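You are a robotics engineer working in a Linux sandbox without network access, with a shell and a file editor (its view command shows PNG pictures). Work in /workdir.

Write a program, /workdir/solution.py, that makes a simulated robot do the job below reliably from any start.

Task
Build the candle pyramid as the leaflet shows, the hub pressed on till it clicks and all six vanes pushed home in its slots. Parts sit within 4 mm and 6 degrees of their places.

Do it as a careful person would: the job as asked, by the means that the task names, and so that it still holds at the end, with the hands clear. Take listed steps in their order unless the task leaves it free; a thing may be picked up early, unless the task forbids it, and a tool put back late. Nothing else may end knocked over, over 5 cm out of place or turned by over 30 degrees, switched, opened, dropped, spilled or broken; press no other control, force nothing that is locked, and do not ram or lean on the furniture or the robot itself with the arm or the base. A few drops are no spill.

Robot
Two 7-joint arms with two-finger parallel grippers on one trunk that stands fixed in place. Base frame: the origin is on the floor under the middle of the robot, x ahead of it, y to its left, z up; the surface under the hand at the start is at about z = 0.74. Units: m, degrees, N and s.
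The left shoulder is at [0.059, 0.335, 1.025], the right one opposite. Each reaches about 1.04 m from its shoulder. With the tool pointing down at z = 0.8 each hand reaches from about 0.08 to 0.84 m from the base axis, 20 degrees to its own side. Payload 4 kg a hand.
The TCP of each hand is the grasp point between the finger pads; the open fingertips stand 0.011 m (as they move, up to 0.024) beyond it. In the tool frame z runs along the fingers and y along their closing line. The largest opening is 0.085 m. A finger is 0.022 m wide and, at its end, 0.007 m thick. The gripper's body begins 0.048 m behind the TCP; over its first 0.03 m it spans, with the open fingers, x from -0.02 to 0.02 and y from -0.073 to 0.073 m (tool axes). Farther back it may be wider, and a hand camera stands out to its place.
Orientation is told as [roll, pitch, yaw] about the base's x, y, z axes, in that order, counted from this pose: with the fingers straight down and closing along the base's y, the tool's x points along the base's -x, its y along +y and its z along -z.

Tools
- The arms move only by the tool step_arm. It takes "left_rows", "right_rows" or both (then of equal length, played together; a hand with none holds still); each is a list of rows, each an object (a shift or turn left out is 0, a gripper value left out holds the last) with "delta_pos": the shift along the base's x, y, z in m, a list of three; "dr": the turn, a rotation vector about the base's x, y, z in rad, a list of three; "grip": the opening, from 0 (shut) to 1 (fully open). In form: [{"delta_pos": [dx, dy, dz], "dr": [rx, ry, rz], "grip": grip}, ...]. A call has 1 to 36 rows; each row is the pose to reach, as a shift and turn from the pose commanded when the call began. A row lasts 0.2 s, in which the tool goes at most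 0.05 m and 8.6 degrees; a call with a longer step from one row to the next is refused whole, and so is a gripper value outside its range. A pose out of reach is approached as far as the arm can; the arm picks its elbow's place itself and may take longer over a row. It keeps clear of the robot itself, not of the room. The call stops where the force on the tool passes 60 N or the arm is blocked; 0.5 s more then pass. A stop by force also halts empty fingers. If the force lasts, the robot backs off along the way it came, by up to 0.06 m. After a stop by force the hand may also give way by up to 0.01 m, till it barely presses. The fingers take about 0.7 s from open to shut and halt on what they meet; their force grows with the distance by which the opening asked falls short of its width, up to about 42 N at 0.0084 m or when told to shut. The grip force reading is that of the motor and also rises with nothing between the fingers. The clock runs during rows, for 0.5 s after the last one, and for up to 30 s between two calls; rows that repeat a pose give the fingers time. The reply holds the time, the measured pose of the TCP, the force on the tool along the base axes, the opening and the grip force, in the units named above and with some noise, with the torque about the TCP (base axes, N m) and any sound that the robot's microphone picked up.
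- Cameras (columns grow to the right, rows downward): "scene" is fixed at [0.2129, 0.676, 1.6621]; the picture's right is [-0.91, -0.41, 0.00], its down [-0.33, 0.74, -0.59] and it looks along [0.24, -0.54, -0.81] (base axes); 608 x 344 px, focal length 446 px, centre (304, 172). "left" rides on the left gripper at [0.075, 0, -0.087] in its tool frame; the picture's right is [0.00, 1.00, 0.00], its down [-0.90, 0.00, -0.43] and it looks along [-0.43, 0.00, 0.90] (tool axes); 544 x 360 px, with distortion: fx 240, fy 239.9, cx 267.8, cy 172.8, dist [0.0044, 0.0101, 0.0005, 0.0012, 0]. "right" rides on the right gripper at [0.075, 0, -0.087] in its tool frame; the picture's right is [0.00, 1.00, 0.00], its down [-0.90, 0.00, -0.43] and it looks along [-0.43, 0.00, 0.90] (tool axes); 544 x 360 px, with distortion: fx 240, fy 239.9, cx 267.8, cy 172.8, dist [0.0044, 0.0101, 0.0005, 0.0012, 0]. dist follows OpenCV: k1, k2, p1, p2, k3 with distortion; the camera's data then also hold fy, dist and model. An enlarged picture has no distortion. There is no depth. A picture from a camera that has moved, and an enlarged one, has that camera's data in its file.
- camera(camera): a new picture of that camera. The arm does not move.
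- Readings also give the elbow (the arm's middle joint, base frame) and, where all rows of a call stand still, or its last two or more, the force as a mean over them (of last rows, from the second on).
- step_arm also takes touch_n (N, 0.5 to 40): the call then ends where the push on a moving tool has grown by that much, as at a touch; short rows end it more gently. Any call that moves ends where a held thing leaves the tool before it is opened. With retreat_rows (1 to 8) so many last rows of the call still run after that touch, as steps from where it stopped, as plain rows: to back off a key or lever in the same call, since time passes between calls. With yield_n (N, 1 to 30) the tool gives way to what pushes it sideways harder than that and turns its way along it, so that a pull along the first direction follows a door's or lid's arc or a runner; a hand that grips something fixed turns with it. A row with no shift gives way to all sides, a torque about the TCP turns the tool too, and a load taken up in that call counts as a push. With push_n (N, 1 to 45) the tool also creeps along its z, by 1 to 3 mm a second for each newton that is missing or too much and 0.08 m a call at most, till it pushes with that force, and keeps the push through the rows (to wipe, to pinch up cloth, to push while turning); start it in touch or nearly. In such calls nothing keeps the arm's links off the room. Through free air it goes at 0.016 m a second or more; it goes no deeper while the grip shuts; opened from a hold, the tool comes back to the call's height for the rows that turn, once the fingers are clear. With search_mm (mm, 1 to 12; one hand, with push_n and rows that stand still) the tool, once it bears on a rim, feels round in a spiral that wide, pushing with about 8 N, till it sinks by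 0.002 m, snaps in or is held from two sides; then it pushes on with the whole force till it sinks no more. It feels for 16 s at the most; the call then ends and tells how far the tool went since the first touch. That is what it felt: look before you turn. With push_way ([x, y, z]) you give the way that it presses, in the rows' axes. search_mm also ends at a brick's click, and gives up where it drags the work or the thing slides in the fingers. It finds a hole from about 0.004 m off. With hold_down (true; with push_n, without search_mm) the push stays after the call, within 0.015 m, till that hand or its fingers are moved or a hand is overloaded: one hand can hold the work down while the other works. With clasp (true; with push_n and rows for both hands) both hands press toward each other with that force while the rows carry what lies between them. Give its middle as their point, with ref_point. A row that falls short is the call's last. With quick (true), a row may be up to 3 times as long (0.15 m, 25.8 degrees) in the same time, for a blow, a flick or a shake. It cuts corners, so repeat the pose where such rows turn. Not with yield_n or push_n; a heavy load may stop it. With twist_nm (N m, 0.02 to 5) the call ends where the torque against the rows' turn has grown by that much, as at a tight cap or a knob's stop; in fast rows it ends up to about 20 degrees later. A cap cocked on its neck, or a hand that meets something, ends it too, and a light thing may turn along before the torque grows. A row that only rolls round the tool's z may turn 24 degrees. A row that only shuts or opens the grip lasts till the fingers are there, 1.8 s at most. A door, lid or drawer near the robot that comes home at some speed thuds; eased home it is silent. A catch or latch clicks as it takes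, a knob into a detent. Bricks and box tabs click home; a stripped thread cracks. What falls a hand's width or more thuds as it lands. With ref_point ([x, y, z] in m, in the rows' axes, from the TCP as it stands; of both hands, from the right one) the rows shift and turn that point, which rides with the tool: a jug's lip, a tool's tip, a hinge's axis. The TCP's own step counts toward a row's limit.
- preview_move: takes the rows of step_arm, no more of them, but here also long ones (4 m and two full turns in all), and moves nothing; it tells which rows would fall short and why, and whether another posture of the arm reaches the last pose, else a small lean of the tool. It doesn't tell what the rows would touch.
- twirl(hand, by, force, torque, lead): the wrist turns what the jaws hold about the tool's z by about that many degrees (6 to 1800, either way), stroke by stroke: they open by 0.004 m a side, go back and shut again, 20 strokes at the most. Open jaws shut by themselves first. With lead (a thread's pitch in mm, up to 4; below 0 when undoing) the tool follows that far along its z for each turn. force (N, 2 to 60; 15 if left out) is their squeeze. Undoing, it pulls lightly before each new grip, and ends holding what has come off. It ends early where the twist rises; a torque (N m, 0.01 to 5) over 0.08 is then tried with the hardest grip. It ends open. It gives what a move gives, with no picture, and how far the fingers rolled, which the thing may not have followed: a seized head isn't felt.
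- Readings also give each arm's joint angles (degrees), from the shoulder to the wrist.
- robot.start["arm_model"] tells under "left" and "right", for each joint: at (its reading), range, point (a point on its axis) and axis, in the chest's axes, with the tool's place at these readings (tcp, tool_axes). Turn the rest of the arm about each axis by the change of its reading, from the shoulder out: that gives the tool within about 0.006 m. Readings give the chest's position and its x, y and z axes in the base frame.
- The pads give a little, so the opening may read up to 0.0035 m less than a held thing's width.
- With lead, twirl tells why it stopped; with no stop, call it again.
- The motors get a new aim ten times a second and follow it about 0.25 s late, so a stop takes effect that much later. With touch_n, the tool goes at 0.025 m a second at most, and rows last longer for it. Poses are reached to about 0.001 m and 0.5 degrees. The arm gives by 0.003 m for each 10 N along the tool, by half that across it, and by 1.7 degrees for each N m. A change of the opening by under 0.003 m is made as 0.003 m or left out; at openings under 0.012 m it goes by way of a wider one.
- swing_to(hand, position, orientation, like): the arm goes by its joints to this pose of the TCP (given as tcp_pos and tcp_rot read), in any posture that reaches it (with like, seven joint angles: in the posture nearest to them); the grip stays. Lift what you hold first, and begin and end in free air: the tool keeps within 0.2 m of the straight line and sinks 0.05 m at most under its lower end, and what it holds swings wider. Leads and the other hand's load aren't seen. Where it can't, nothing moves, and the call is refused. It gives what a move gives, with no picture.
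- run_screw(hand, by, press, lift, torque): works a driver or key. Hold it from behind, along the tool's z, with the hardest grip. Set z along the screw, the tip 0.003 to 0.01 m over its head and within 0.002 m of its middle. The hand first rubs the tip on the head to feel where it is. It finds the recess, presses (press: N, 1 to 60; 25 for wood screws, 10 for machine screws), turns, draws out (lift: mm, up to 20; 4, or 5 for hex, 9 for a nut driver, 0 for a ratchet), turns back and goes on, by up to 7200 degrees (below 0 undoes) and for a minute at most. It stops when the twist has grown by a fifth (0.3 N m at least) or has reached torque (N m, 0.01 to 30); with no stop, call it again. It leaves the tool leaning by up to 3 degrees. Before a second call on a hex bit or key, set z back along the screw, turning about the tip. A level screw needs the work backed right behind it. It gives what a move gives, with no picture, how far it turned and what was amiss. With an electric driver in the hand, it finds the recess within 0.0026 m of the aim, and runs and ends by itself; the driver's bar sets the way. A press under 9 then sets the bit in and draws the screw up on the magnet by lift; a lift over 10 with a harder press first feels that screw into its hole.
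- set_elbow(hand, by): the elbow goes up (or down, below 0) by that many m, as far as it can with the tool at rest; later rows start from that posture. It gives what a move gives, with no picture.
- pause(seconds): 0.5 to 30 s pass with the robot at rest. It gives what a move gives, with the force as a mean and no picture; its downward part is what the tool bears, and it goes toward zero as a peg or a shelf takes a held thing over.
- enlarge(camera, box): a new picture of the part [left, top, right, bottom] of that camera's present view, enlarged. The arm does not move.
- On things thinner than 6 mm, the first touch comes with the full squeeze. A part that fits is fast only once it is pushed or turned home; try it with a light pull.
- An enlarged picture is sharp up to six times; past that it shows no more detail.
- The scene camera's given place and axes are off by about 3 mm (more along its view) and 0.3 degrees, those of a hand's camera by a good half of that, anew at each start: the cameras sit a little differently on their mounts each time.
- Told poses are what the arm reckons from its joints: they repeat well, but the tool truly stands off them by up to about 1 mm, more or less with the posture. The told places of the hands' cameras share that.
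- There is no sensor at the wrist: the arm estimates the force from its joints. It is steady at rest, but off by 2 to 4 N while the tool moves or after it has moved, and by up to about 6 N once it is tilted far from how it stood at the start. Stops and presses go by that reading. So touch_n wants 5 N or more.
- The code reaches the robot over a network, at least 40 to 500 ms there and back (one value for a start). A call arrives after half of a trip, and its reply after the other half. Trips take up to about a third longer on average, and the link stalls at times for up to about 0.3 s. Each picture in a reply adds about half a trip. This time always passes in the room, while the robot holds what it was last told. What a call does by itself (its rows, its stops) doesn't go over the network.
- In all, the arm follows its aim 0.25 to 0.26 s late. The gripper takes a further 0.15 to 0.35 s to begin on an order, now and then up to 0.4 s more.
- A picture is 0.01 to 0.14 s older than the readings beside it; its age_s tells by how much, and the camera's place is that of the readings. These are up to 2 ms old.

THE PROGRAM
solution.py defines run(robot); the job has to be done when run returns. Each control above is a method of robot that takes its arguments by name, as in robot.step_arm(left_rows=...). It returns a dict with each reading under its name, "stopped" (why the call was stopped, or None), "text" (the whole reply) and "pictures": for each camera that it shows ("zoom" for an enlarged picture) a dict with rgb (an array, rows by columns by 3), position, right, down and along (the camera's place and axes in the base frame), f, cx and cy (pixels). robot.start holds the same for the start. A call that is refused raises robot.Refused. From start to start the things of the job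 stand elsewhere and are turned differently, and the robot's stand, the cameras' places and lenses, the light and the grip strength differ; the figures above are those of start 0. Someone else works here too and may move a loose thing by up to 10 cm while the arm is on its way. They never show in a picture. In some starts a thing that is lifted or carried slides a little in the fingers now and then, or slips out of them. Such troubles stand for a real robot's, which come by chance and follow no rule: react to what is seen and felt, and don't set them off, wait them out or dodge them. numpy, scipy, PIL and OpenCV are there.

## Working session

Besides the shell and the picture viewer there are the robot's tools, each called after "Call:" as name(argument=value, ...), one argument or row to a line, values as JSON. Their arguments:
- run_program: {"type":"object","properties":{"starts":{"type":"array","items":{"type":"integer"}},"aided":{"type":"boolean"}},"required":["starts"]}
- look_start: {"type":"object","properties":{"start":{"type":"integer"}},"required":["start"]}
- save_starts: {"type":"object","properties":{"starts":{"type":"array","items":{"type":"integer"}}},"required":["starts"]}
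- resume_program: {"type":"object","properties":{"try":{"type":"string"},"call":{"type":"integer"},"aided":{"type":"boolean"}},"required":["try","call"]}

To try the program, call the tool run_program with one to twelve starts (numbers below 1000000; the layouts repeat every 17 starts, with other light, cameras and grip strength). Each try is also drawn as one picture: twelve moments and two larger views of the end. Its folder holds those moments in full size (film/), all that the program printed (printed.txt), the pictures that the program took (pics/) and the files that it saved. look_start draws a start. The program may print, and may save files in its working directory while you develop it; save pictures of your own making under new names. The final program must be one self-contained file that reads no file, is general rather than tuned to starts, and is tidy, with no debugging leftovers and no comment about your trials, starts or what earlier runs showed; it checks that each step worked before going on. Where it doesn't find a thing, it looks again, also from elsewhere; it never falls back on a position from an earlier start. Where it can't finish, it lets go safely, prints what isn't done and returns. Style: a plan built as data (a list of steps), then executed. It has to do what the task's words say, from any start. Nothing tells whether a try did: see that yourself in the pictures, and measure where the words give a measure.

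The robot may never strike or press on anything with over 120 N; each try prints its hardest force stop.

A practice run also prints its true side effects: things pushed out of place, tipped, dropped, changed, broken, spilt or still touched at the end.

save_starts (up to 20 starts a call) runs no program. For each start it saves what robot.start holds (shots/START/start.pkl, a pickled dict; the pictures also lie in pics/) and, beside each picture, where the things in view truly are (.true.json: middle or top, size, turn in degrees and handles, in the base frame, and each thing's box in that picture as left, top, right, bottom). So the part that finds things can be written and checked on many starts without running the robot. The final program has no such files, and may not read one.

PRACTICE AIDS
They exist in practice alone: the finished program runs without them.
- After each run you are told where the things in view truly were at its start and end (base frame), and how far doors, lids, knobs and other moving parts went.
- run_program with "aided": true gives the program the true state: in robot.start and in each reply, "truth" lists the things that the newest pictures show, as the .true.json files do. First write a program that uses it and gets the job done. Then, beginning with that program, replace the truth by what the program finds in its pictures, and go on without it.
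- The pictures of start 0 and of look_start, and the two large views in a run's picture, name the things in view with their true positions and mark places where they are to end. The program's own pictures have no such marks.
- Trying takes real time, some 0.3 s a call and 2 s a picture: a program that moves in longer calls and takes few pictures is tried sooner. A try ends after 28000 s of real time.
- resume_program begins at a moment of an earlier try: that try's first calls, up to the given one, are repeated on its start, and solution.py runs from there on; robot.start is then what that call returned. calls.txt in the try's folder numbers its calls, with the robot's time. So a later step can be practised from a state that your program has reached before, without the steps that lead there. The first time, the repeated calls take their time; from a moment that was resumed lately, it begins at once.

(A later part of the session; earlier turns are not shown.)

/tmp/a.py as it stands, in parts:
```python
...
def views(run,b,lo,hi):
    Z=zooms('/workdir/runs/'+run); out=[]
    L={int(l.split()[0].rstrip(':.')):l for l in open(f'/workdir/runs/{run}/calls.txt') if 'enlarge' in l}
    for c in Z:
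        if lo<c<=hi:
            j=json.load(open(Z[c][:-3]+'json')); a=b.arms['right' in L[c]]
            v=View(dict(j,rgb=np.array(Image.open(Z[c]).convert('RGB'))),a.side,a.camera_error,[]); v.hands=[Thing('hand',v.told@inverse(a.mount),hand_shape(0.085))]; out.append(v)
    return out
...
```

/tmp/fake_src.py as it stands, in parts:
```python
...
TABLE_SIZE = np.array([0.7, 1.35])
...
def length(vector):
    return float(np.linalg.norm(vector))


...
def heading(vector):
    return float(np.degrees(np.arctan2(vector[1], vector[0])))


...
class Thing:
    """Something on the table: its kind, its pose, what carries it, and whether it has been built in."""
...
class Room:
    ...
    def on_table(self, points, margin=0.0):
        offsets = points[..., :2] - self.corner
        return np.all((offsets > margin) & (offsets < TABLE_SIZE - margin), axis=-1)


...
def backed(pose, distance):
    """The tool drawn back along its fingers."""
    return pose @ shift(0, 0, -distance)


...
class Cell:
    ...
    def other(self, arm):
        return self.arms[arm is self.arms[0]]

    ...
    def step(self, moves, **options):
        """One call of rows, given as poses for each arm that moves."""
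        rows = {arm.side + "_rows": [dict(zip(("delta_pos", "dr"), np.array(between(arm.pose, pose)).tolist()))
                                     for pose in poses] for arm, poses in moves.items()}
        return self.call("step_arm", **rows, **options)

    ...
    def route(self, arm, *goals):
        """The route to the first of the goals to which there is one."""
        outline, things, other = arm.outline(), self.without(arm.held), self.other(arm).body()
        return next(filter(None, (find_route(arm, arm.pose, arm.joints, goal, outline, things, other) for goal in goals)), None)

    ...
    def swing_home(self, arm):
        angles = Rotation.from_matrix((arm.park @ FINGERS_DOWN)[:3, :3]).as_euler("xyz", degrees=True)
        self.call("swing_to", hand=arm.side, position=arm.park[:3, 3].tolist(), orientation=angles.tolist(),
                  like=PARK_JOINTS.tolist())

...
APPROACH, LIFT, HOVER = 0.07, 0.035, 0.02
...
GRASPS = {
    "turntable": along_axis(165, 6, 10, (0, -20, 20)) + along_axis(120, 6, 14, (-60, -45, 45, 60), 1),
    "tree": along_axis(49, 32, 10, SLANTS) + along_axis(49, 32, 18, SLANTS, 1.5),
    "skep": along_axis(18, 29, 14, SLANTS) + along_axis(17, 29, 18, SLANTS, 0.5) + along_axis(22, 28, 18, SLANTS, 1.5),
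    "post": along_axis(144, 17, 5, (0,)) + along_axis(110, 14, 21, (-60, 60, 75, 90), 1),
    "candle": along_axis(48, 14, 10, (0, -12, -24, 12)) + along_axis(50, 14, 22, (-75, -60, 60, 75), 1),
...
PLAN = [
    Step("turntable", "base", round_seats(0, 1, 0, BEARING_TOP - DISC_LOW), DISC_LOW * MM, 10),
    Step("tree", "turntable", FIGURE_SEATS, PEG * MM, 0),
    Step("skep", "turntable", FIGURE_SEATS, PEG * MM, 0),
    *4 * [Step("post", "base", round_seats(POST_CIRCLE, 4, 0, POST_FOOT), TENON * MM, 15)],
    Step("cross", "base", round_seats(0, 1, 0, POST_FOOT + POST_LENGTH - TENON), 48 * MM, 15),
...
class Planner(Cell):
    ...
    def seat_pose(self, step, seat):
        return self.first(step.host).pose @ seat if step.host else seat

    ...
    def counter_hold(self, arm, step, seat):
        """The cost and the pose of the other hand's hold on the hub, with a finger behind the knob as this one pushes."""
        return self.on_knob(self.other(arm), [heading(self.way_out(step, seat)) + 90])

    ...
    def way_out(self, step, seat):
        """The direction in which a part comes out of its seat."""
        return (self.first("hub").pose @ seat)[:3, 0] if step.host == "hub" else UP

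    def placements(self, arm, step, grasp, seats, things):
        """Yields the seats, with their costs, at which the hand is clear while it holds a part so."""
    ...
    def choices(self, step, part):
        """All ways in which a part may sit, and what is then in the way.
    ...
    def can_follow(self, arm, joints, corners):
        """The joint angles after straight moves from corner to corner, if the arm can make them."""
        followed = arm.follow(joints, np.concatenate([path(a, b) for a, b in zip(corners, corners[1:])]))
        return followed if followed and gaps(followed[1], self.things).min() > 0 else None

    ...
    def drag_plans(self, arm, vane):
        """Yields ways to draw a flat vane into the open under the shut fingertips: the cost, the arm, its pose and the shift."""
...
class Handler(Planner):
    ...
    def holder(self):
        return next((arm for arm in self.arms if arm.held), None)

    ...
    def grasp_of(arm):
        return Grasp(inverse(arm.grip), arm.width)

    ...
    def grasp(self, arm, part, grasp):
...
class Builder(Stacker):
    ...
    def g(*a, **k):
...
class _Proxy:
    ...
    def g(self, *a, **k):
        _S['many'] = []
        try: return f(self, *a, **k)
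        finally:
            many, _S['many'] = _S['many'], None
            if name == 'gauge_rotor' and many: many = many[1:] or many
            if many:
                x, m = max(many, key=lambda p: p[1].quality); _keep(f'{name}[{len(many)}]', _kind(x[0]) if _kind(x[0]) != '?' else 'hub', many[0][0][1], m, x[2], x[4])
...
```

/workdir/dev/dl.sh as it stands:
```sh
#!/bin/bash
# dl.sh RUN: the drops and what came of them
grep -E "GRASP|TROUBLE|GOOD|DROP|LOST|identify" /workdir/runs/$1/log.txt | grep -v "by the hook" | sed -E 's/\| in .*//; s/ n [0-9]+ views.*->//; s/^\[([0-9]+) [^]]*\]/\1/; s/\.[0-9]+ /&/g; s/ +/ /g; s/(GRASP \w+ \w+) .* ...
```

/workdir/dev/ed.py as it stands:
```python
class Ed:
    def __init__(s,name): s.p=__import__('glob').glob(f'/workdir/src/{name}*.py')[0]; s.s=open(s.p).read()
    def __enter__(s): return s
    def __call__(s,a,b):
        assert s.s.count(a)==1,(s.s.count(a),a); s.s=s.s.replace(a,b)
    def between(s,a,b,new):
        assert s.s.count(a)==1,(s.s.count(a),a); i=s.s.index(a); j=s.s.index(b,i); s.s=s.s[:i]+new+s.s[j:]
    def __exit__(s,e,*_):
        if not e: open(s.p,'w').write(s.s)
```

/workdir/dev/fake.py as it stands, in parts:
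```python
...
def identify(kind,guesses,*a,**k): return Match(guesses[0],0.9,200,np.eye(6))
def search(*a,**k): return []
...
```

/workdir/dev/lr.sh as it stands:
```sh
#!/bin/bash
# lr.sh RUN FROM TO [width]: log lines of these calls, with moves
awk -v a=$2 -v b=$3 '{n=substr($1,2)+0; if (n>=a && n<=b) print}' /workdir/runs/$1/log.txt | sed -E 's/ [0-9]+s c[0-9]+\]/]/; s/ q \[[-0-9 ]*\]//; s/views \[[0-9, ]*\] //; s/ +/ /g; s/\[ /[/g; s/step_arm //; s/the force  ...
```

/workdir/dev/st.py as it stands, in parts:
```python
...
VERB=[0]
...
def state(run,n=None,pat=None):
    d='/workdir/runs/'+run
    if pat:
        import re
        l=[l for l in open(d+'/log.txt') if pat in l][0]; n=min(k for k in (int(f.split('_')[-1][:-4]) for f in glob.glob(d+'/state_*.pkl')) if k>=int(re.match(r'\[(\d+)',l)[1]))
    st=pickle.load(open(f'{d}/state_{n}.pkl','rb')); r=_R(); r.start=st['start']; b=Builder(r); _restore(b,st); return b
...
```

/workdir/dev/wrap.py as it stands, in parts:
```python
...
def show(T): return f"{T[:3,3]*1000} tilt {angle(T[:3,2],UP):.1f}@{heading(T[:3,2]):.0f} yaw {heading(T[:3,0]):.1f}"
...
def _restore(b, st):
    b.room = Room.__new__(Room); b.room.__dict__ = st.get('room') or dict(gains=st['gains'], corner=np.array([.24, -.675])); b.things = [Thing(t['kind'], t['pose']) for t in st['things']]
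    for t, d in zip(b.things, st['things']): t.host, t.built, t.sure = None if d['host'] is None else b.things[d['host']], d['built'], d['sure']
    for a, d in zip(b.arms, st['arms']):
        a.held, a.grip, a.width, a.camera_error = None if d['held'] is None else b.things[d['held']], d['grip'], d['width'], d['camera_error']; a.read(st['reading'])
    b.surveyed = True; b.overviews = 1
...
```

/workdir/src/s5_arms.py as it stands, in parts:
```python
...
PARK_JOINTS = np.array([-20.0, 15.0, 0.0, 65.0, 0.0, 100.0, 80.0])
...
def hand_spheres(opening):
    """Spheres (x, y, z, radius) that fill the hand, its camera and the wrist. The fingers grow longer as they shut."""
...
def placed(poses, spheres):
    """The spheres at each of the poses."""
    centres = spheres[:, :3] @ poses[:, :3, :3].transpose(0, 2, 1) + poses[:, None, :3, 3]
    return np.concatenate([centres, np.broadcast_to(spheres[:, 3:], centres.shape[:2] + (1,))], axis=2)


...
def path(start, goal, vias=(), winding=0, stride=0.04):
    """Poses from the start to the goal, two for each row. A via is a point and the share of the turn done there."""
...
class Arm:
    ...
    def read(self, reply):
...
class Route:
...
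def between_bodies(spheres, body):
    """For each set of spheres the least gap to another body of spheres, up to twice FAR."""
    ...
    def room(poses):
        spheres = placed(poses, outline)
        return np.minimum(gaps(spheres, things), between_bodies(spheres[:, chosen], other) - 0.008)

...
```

```bash
cd /workdir; for s in 1 3 6 10; do echo "== $s"; dev/dl.sh 033_start$s | sed -E 's/ (GRASP|id) vane/ \1/g; s/GRASP (l|r)[a-z]+ vane/G\1/g; s/ room [0-9]+//g; s/ vs axis / ax/g; s/yaw -?[0-9.]+//g; s/\| [0-9]+ GOOD/OK/g; s/vane //g; s/ +/ /g' | tail -n +2; done
```

```text
== 1
47 DROP right [ 438 -186 986 ] tilt 66@179 | 72 id q 0.77 [ 424 -192 757] tilt 0.6@-15 | 72 Gr lean 0 ax1 cost 0.0 | 84 Gl lean 88 ax90 cost 0.6 OK
94 DROP left [ 360 -274 1017] tilt 13@175 | 116 !is to be seen | 136 !is to be seen | 152 !is to be seen | 172 !is to be seen | 191 !is to be seen | 213 !is to be seen | 213 LOST | 213 Gr lean 18 ax90 cost 1.2 OK
221 DROP right [ 351 -188 798 ] tilt 89@-171 | 228 id q 0.78 [ 349 -183 762 ] tilt 90@-171 | 228 Gr lean 18 ax90 cost 1.2 OK
238 DROP right [423 -92 908] tilt 60@177 | 263 id q 0.65 [ 407 -100 742] tilt 14@99 | 264 Gl lean 10 ax11 cost 0.5 OK
274 DROP left [407 -99 776] tilt 13@97 | 282 id q 0.63 [406 -96 743] tilt 13@99 | 283 Gl lean 8 ax11 cost 0.5 OK
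293 DROP left [405 -95 776] tilt 11@95 | 301 id q 0.65 [413 -96 744] tilt 19@115 | 302 Gl lean 3 ax19 cost 0.5 | 310 !is not in the fingers | 313 !left hand did not get through: None | 336 id q 0.74 [397 -85 742] tilt 0.3@-102 | 337 Gl lean 0 ax0 cost 0.5 OK
347 DROP left [395 -83 772] tilt 0.8@88 | 356 id q 0.76 [396 -82 742] tilt 0.3@160 | 357 Gl lean 0 ax0 cost 0.5 OK
== 3
47 DROP right [ 430 -131 989 ] tilt 59@129 | 74 id q 0.89 [413 168 740] tilt 1.0@-6 | 74 Gl lean 0 ax1 cost 0.5 OK
84 DROP left [440 105 848] tilt 21@56 | 112 id q 0.71 [452 119 740] tilt 0.4@99 | 112 Gl lean 0 ax0 cost 3.0 OK
121 DROP left [451 121 773] tilt 0.8@-105 | 130 id q 0.72 [452 120 740] tilt 0.8@-79 | 130 Gl lean 0 ax1 cost 3.0 OK
140 DROP left [455 60 879] tilt 29@58 | 169 id q 0.77 [232 167 740] tilt 0.2@36 | 170 Gr lean 0 ax0 cost 0.0 | 182 Gl lean 87 ax90 cost 0.6 OK
194 DROP left [ 383 -202 991] tilt 41@-139 | 222 id q 0.11 [ 272 -185 772] tilt 22@95 | 222 !is not where it seemed to be | 246 id q 0.05 [ 265 -191 767] tilt 15@118 | 246 !is not where it seemed to be | 265 !is to be seen | 289 id q 0.08 [208 -70 744] tilt 11@-165 | 289 !is not where it seemed to be | 310 !is to be seen | 333 id q 0.28 [ 232 -192 835] tilt 56@93 | 340 id q 0.09 [ 232 -194 832 ] tilt 55@93 | 340 !is not where it seemed to be | 343 LOST | 343 Gr lean 6 ax90 cost 2.4 OK
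351 DROP right [ 435 -208 796] tilt 89@157 | 358 id q 0.69 [ 435 -208 761] tilt 89@157 | 358 Gr lean 6 ax90 cost 2.4 OK
366 DROP right [ 435 -207 792] tilt 89@157 | 374 id q 0.73 [ 438 -203 761] tilt 89@157 | 374 Gr lean 7 ax90 cost 2.4 OK
== 6
47 DROP right [ 490 -207 995] tilt 62@130 | 72 id q 0.81 [ 431 -188 742] tilt 0.7@17 | 78 !has to be grasped anew | 84 id q 0.64 [ 399 -109 742] tilt 0.2@-114 | 84 Gr lean 0 ax0 cost 0.0 | 95 Gl lean 54 ax90 cost 0.4 OK
107 DROP left [519 35 946] tilt 53@-116 | 136 id q 0.59 [439 45 745] tilt 22@162 | 137 Gl lean 4 ax22 cost 0.0 | 149 Gr lean 61 ax90 cost 1.3 OK
160 DROP right [ 491 -96 1033 ] tilt 44@155 | 186 id q 0.74 [ 309 -238 742] tilt 0.1@-68 | 186 Gr lean 0 ax0 cost 0.0 | 198 Gl lean 54 ax90 cost 0.4 OK
209 DROP left [514 -22 960] tilt 91@-135 | 238 id q 0.71 [520 -11 761] tilt 10@143 | 238 Gl lean 35 ax25 cost 6.7 OK
248 DROP left [522 -10 793] tilt 9.4@158 | 257 id q 0.70 [534 -4.56 741] tilt 0.2@107 | 258 Gr lean 0 ax0 cost 3.0 OK
269 DROP right [ 494 -6.41 1034] tilt 0.6@28 | 294 id q 0.78 [481 -9.38 741] tilt 2.9@-100 | 296 Gr lean 0 ax3 cost 0.5 | 304 !is not in the fingers | 333 id q 0.76 [477 -20 742] tilt 0.4@-117 | 333 Gr lean 0 ax0 cost 0.5 OK
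343 DROP right [477 -20 775] tilt 0.5@30 | 352 id q 0.66 [480 -21 742] tilt 0.4@84 | 352 Gr lean 0 ax0 cost 0.5 OK
== 10
46 DROP right [ 447 -361 792] tilt 90@177 | 54 id q 0.77 [ 448 -361 763] tilt 89@-4 | 54 Gr lean 22 ax90 cost 1.0 OK
64 DROP right [ 447 -376 872] tilt 89@-3 | 91 id q 0.73 [ 425 -385 766. ] tilt 0.2@35 | 91 Gr lean 12 ax12 cost 4.0 | 103 Gl lean 65 ax90 cost 0.5 OK
115 DROP left [ 472 -135 980] tilt 83@-129 | 145 id q 0.57 [ 461 -124 759 ] tilt 17@-24 | 145 Gr lean 18 ax90 cost 1.0 OK
154 DROP right [ 454 -252 971] tilt 90@176 | 179 id q 0.75 [ 431 -259 765] tilt 0.7@30 | 179 Gr lean 0 ax1 cost 3.0 OK
189 DROP right [ 432 -213 1002] tilt 7.9@-90 | 216 id q 0.85 [ 413 -289 773] tilt 10@-91 | 216 Gr lean 8 ax6 cost 0.5 | 223 !is not in the fingers | 251 id q 0.62 [ 414 -289 762] tilt 90@32 | 251 Gr lean 18 ax90 cost 1.0 OK
261 DROP right [ 433 -159 992] tilt 121@-3 | 286 id q 0.81 [ 262 -229 742] tilt 0.3@111 | 287 Gl lean 0 ax0 cost 0.0 | 300 Gr lean 72 ax90 cost 0.5 OK
314 DROP right [426 270 985] tilt 34@16 | 320 TROUBLE swing_to was refused: it found no way there; nothing moved | 323 TROUBLE swing_to was refused: it found no way there; nothing moved | 326 TROUBLE swing_to was refused: it found no way there; nothing moved | 357 id q 0.61 [465 227 756] tilt 2.8@40 | 357 Gl lean 0 ax3 cost 3.0 | 364 !is not in the fingers | 391 id q 0.63 [465 227 756] tilt 0.5@-124 | 391 Gl lean 25 ax25 cost 6.7 OK
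```

```bash
cd /workdir; dev/lr.sh 033_start10 312 330 200 | cut -c1-150 | grep -v "STEP\|RECOVER"; dev/lr.sh 033_start1 310 316 200 | cut -c1-150| grep -v "STEP\|RECOVER"; ls runs/033_start3/film | tail -3
```

```text
[312] . swing_to left 0 {'hand': 'left'} [0.4539 0.4719 1.1769] [0.1 -0.2 119.9] F [0.0 0.6 1.7] w 0.0196 
[313] find_in_hand[1] vane q 0.50 n 96 moved [0.71 1.35 -0.13] [-0.12 0.47 -0.08] -> [596.02 170.97 967.96] tilt 17.7@53 yaw -73.9
[313] GOOD 7 [0.2 0.35 1.48] [0.37 0.01 0.33]
[314] . right 18 [0.4375 0.1814 0.9948] [63.2 21.5 -37.7] F [-1.8 1.3 2.1] w 0.0032 
[314] DROP right [426.34 270.54 985.58] tilt 34.3@16 yaw -72.7
[315] . right 1 0.1552941176470588 [0.4378 0.1813 0.9947] [63.2 21.5 -37.7] F [-1.7 1.6 2.0] w 0.0129 heard: thud
[315] TROUBLE dropped by the hook | in _work < run < run < <module> < _run_code < _run_module_as_ma
[316] . left 1 0.34823529411764703 [0.4539 0.4719 1.1768] [0.1 -0.2 119.9] F [0.1 1.3 1.5] w 0.0297 
[317] . right 1 0.26941176470588235 [0.4378 0.1813 0.9947] [63.2 21.5 -37.7] F [-1.7 1.5 1.9] w 0.0228 
[318] . right 21 [0.4524 -0.3942 1.1762] [0.6 7.6 -112.0] F [0.7 1.1 1.4] w 0.0228 
[319] . right 5 [0.4541 -0.4713 1.1759] [0.1 0.1 -120.0] F [0.6 0.9 1.0] w 0.0228 
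[320] TROUBLE swing_to was refused: it found no way there; nothing moved | in call < swing_home < park < recover < _logged_recover < _work
[321] . left 1 0.46705882352941175 [0.4539 0.4719 1.1768] [0.1 -0.2 119.9] F [0.6 1.5 1.8] w 0.0396 
[322] . right 1 0.38588235294117645 [0.4535 -0.4723 1.1759] [0.1 0.2 -120.0] F [0.4 0.6 0.7] w 0.0329 
[323] TROUBLE swing_to was refused: it found no way there; nothing moved | in call < swing_home < park < recover < _logged_recover < _work
[324] . left 1 0.5835294117647059 [0.454 0.4719 1.1768] [0.1 -0.2 119.9] F [0.5 1.4 1.8] w 0.0497 
[325] . right 1 0.5047058823529411 [0.4535 -0.4723 1.1759] [0.1 0.1 -120.0] F [0.6 0.7 0.9] w 0.0428 
[326] TROUBLE swing_to was refused: it found no way there; nothing moved | in call < swing_home < park < recover < _logged_recover < _work
[327] . left 1 0.7023529411764706 [0.4539 0.4719 1.1768] [0.1 -0.2 119.9] F [0.5 1.4 1.8] w 0.0596 
[328] . right 1 0.6211764705882352 [0.4535 -0.4723 1.176] [0.1 0.1 -120.0] F [0.8 0.8 0.9] w 0.0529 
[329] . swing_to right 0 {'hand': 'right'} [0.4542 -0.4717 1.1759] [0.1 0.1 -120.0] F [0.0 1.6 0.4] w 0.0529 
[330] . left 1 1.0 [0.4539 0.4719 1.1768] [0.1 -0.2 119.9] F [0.1 0.0 1.5] w 0.0851 
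[310] . left 1 0.0 [0.382 -0.1218 0.774] [1.4 4.4 34.3] F [1.7 1.1 22.6] w 0.0143 
[310] TROUBLE the vane is not in the fingers | in check_hold < grasp < _logged_grasp < fetch < _work < run < r
[311] . left 1 0.0 [0.382 -0.1219 0.774] [1.3 4.4 34.3] F [1.8 0.9 22.5] w 0.0143 
[312] . left 1 0.2858823529411765 [0.3836 -0.1241 0.7821] [1.4 4.4 34.2] F [1.5 -0.4 1.7] w 0.0239 
[313] . left 21 [0.3802 0.2958 1.105] [1.1 0.2 94.5] F [2.9 -2.1 1.6] w 0.0239 
[313] TROUBLE the left hand did not get through: None | in play < park < recover < _logged_recover < _work < run < run 
[314] . swing_to left 0 {'hand': 'left'} [0.4535 0.4728 1.1755] [-0.1 0.1 120.0] F [1.5 -3.5 1.4] w 0.0239 
[315] . left 1 1.0 [0.4534 0.4726 1.1758] [-0.1 0.1 120.0] F [1.9 -3.7 0.3] w 0.0853 
[316] . left 7 [0.4948 0.5505 1.1185] [-0.1 21.2 95.5] F [0.4 -0.9 -1.1] w 0.0853 
09_465s.png
10_645s.png
11_720s.png
```

View /workdir/runs/033_start3/film/11_720s.png

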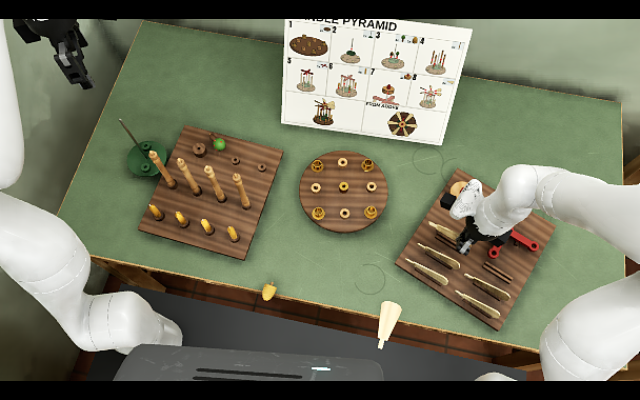

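```bash
cd /workdir/dev; python3 - <<'EOF'
from ed import Ed
with Ed('s8') as r:
    r('''        """The way by which the arm can build in the part that it holds, if there is one."""
''','''        """The way by which the arm can build in the part that it holds, if there is one. A vane has to be held by its faces."""
        if step.kind == "vane" and arm.width > GRASPS["vane"][0].width:
            return None
''')
with Ed('s7') as r:
    r('''            if route and self.can_follow(arm, route.joints, [hover, tool, backed(tool, APPROACH)]):
''','''            if (route and between_bodies(placed(tool[None], hand_spheres(grasp.width)), other)[0] > 0
                    and self.can_follow(arm, route.joints, [hover, tool, backed(tool, APPROACH)])):
''')
    r('self.room.on_table(ends, 0.06)','self.room.on_table(ends, 0.09)')
with Ed('s6') as r:
    r('''        if length(to_go) >= 0.01 or np.abs(np.degrees(arm.joints) - PARK_JOINTS).max() > 25:
            self.swing_home(arm)
''','''        if length(to_go) >= 0.01:
            self.swing_home(arm)
        elif np.abs(np.degrees(arm.joints) - PARK_JOINTS).max() > 25:
            with contextlib.suppress(Trouble):
                self.swing_home(arm)
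''')
    r('''        self.surveyed = True''','''        self.room.overhang, self.surveyed = 0.06, True''')
with Ed('s4') as r:
    r('''        self.corner = spots[near, side, :2] - 0.005
''','''        self.corner, self.overhang = spots[near, side, :2] - 0.005, 0.0
''')
    r('''        offsets = points[..., :2] - self.corner
        return np.all((offsets > margin) & (offsets < TABLE_SIZE - margin), axis=-1)
''','''        """Which points are over the table, or overhang its near edge no farther than a fallen part may."""
        offsets = points[..., :2] - self.corner
        return np.all((offsets > [margin - self.overhang, margin]) & (offsets < TABLE_SIZE - margin), axis=-1)
''')
EOF
sed -i "s/corner=np.array(\[.24, -.675\])); b.things/corner=np.array([.24, -.675])); b.room.overhang = .06; b.things/" wrap.py
cat > /tmp/b.py <<'EOF'
exec(open('/tmp/a.py').read().split("if __name__=='__main__':\n  for run")[0])
for run,n,rs in (('033_start3','[222 ',((196,216),(216,222),(224,241),(246,265),(265,283))),):
    b=state(run,pat=n); known=[t for t in b.things if t.kind!='vane' or t.host]
    for lo,hi in rs:
        V=views(run,b,lo,hi); VERB[0]=1; G=search('vane',V,b.room,known); VERB[0]=0
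        if G and len(V)<3: m=identify('vane',G,V,known); print('  id',m.quality,show(m.pose)); P=m.pose
v=Thing('vane',P); b.things=known+[v]; step=PLAN[-1]
for pl in (b.relay_plans,b.shift_plans):
    print([(a.side,round(p[0],1)) for a in b.arms for p in itertools.islice(pl(a,step,[v]),2)])
print([(a.side,round(p[0],1),p[3]) for a in b.arms for p in itertools.islice(b.drag_plans(a,v),2)])
EOF
python3 /tmp/b.py; (for s in s70 s74 75 76; do python3 fake.py $s & done; wait) 2>&1 | cut -c1-200
```

```text
score vane 3.02
search vane 16 [ 139.38 -145.98  743.84] tilt 4.5@-150 yaw -9.7
score vane 3.35
search vane 10 [ 139.36 -146.28  742.53] tilt 8.2@106 yaw -5.0
score vane 2.42
search vane 16 [ 136.31 -150.63  742.79] tilt 8.8@94 yaw -6.0
score vane 3.26
search vane 16 [ 141.   -139.97  743.02] tilt 1.9@172 yaw -12.3
score vane 4.43
search vane 16 [ 138.05 -142.96  743.49] tilt 1.6@55 yaw -10.0
Given up: there is no free way for the vane.
s70 FAIL sim 753s cpu 70s grasps 16
    1x turntable: (fake) hands -16 mm in play < look_from < peer < sight < <lambda> < bring <
    1x turntable: (fake) hands -16 mm in play < park < sight < <lambda> < bring < build_in < 
    10x vane: there is no free way for the vane: go_to_seat < bring < slot_in < carry_out
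75 ok sim 1279s cpu 79s grasps 20
    1x skep: the skep has to be grasped anew: hand_over < carry_out < work < trial < wor
76 ok sim 1306s cpu 84s grasps 20
s74 ok sim 1303s cpu 96s grasps 21Traceback (most recent call last):
  File "/tmp/b.py", line 7, in <module>
    v=Thing('vane',P); b.things=known+[v]; step=PLAN[-1]
                   ^
NameError: name 'P' is not defined. Did you mean: 'UP'?
```

```bash
cd /workdir; grep -E "GRASP|TROUBLE" runs/fake_starts70/log.txt | tail -14 | head -5 | cut -c1-170; sed -n '/def body_at/,/def link_spheres/p;/def outline/,/def /p;/def body(/,/def /p' src/s5_arms.py | head -40; grep -m1 -B12 "no free way" runs/fake_starts70/log.txt | cut -c1-150 | tail -8
```

```text
[182 392s c23] GRASP left candle [431.69 374.32 740.  ] tilt 0.0@0 yaw -92.6 lean 12 vs axis 12 cost 0.7 room 18
[201 442s c24] GRASP left hub [421.82  39.11 771.17] tilt 90.0@-109 yaw -18.6 lean 1 vs axis 90 cost 2.0 room 18
[217 481s c30] GRASP left vane [ 278.57 -338.44  742.25] tilt 180.0@7 yaw 96.9 lean 0 vs axis 180 cost 0.5 room 18
[229 515s c31] GRASP right vane [587.12  73.37 921.61] tilt 100.5@-88 yaw -58.2 lean 45 vs axis 90 cost 0.8 room 18
[251 556s c32] TROUBLE there is no free way for the vane | in go_to_seat < bring < slot_in < carry_out < work < trial < wo
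    def outline(self, opening=None):
        """The spheres of the hand and of what it holds, in the tool's frame."""
        hand = hand_spheres(self.opening if opening is None else opening)
        return np.r_[hand, load_spheres(self.held.shape, self.grip)] if self.held else hand

    def body_at(self, pose, joints):
    def body_at(self, pose, joints):
        """The spheres of the whole arm."""
        links = self.link_spheres(self.posture(joints)[1][None])
        return np.concatenate([placed(pose[None], self.outline()), links], axis=1)[0]

    def body(self):
    def body(self):
        return self.body_at(self.pose, self.joints)
        return self.body_at(self.pose, self.joints)


    def strain(self, poses):
    def strain(self, poses):
        """How awkward tool poses are for this arm with its elbow up: 0 is easy, above 3 hardly possible."""
        shoulder, elbow, wrist = self.points[[1, 3, 5]]
        upper, fore, along = length(elbow - shoulder), length(wrist - elbow), poses[:, :3, 2]
        wrists = poses[:, :3, 3] - along * length(self.tool[:3, 3] - wrist)
        out, reach = unit(wrists - shoulder), np.linalg.norm(wrists - shoulder, axis=1, keepdims=True)
        cosine = np.clip((upper ** 2 + reach ** 2 - fore ** 2) / (2 * upper * reach), -1, 1)
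        elbows = shoulder + upper * (cosine * out + np.sqrt(1 - cosine ** 2) * unit(UP - out * out[:, 2:]))
        forearm = unit(wrists - elbows)
        bend = np.degrees(np.arccos(np.clip(np.sum(forearm * along, axis=1), -1, 1)))
        roll = np.degrees(np.arctan2(np.sum(forearm * poses[:, :3, 1], axis=1), np.sum(forearm * poses[:, :3, 0], axis=1)))
        return (np.maximum((reach[:, 0] - 0.5) / 0.2, (0.5 - reach[:, 0]) / 0.22) ** 6
                + np.maximum((bend - 65) / 42, (65 - bend) / 54) ** 6 + np.exp(-((180 - np.abs(roll)) / 20) ** 2) * 3
                + (np.maximum(0.1 - self.sign * wrists[:, 1], 0) / 0.3) ** 2 + 0.5 * (1 + along[:, 2]))


class Route:
    """A path that an arm can follow, in shorter rows where it is tight, the joint angles at its end, and its cost."""

    def __init__(self, poses, gap, joints, cost):
        self.rows = [pose for k, pose in enumerate(poses) if k % 2 or gap[max(k - 2, 0):k + 3].min() < 0.018] + [poses[-1]]
        self.joints, self.cost = joints, cost
[245 550s c32] . step_arm left 4  {'touch_n': 8} [0.4066, -0.117, 0.997] [-0.0, 0.0, -10.98] F [0.4, 0.6, 1.1] w 0.036000000000000004 q [ 43  39 -19  
[246 551s c32] . step_arm left 3   [0.4066, -0.117, 0.997] [-0.0, 0.0, 4.02] F [0.4, 0.6, 1.1] w 0.036000000000000004 q [ 45  39 -15  62  10  81 118] 
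[247 552s c32] . step_arm left 1 0.17647058823529413  [0.4066, -0.117, 0.997] [-0.0, 0.0, 4.02] F [0.4, 0.6, 1.1] w 0.015000000000000003 q [ 45  39 -1
[248 553s c32] . step_arm left 3   [0.4066, -0.117, 0.997] [-0.0, 0.0, -10.98] F [0.4, 0.6, 1.1] w 0.015000000000000003 q [ 43  39 -19  62  12  81 131
[249 554s c32] . step_arm left 1 0.3294117647058824  [0.4066, -0.117, 0.997] [-0.0, 0.0, -10.98] F [0.4, 0.6, 1.1] w 0.028000000000000008 q [ 43  39 -
[250 555s c32] . step_arm left 1   [0.4066, -0.117, 0.997] [-0.0, 0.0, -10.98] F [0.4, 0.6, 1.1] w 0.028000000000000008 q [ 43  39 -19  62  12  81 131
[251 556s c32] . step_arm left 1 0.0  [0.4066, -0.117, 0.997] [-0.0, 0.0, -10.98] F [0.4, 0.6, 1.1] w 0.018 q [ 43  39 -19  62  12  81 131] 
[251 556s c32] TROUBLE there is no free way for the vane | in go_to_seat < bring < slot_in < carry_out < work < trial < wo
```

```bash
cd /workdir/dev; cat > /tmp/c.py <<'EOF'
import sys; sys.path.insert(0,'/workdir/dev')
from st import *
b=state('fake_starts70',251 if os.path.exists('/workdir/runs/fake_starts70/state_251.pkl') else None, pat=None if os.path.exists('/workdir/runs/fake_starts70/state_251.pkl') else '[251 ')
arm=b.holder(); step=PLAN[-1]; o=b.other(arm); g=b.grasp_of(arm)
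print(show(g.pose), arm.side)
for seat,cost in itertools.islice(b.placements(arm,step,g,*b.choices(step,arm.held)),6):
    tool=b.seat_pose(step,seat)@g.pose; hold=b.counter_hold(arm,step,seat)[1]
    print('%.1f'%cost,'station %.0f'%heading(b.way_out(step,seat)),tool[:3,2],[round(between_bodies(placed(tool[None],hand_spheres(g.width)),placed(hold[None],hand_spheres(w))[0])[0]*1000,1) for w in (0.018,0.036,0.085)], o.opening)
b=state('fake_starts70',0); 
EOF
python3 /tmp/c.py; grep -m1 -B5 -A3 "fake) hands" ../runs/fake_starts70/log.txt | cut -c1-150
```

```text
[87.21 17.83  0.  ] tilt 90.0@-130 yaw 140.0 right
0.8 station -101 [-0.41  0.73 -0.54] [np.float64(50.2), np.float64(46.7), np.float64(26.5)] 0.027999999999999997
0.9 station -116 [-0.21  0.82 -0.54] [np.float64(53.5), np.float64(48.2), np.float64(29.4)] 0.027999999999999997
1.2 station -86 [-0.59  0.6  -0.54] [np.float64(50.2), np.float64(46.7), np.float64(26.5)] 0.027999999999999997
1.7 station -131 [ 0.01  0.84 -0.54] [np.float64(56.9), np.float64(48.6), np.float64(31.2)] 0.027999999999999997
1.8 station 139 [ 0.84 -0.01 -0.54] [np.float64(50.2), np.float64(46.7), np.float64(26.5)] 0.027999999999999997
1.9 station 124 [ 0.81 -0.23 -0.54] [np.float64(50.2), np.float64(46.7), np.float64(26.5)] 0.027999999999999997
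[7 15s c1] . step_arm left 4  {'touch_n': 10} [0.5627, 0.4537, 0.9074] [0.95, 17.97, -126.88] F [0.4, 0.6, 1.1] w 0.024 q [  1  28  11 101  11  39 -52
[8 16s c1] . step_arm left 1 0.0  [0.5627, 0.4537, 0.9074] [0.95, 17.97, -126.88] F [0.4, 0.6, 1.1] w 0.006 q [  1  28  11 101  11  39 -52] 
[9 18s c1] . step_arm left 6   [0.5627, 0.4537, 0.9424] [0.95, 17.97, -126.88] F [0.4, 0.6, 1.1] w 0.006 q [  1  25  11  98  10  45 -51] 
[10 23s c2] . step_arm left 21   [0.4066, -0.1171, 1.111] [-0.0, 0.0, 154.02] F [0.4, 0.6, 1.1] w 0.006 q [ 46  39 -17  40  11 102 -31] 
[11 25s c2] . step_arm left 8   [0.4066, -0.117, 0.971] [-0.0, 0.0, 154.01] F [0.4, 0.6, 1.1] w 0.006 q [ 43  40 -17  65  11  77 -34] 
[12 25s c2] TROUBLE (fake) hands -16 mm in play < look_from < peer < sight < <lambda> < bring < build_in < carry_
[12 30s c2] . step_arm right 21   [0.3108, -0.1296, 1.0411] [12.97, 33.62, 172.48] F [-1.0, -0.2, 1.7] w 0.085 q [  17   11  -63  113   44   81 -107] 
[13 32s c2] . step_arm right 8   [0.2738, -0.0408, 1.0062] [-0.0, 45.0, 150.0] F [-1.0, -0.2, 1.7] w 0.085 q [  51   30  -52  105   53   96 -150] 
[14 32s c2] TROUBLE (fake) hands -16 mm in play < park < sight < <lambda> < bring < build_in < carry_out < _logge
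```

```bash
cd /workdir && wc -l src/*.py && ls dev
```

```text
   294 src/s1_geometry.py
   125 src/s2_shapes.py
   224 src/s3_fit.py
   210 src/s4_search.py
   257 src/s5_arms.py
   321 src/s6_cell.py
   332 src/s7_plan.py
   595 src/s8_job.py
  2358 total
base.py
dbg.py
dbg2.py
dl.sh
drop.py
ds.py
e3.py
e4.py
e5.py
ed.py
fake.py
fake0.py
flat.py
gr.py
h1.py
h2.py
h3.py
kin0.py
lay
lf.sh
lg.sh
lib.py
lr.sh
meas.py
o2.py
o3.py
o4.py
o5.py
old_s7.txt
ov.py
p1.py
p2.py
p3.py
p4.py
prof.py
pv.py
q1.py
r1.py
r2.py
r3.py
r4.py
refine.py
rt.py
s1.py
s2.py
s3.py
sm.py
st.py
t1.py
t10.py
t11.py
t12.py
t2.py
t3.py
t4.py
t5.py
t6.py
t7.py
t8.py
t9.py
vf.py
vs.py
vt.py
wrap.py
x1.py
x2.py
x3.py
x4.py
x5.py
x6.py
x_push.py
```

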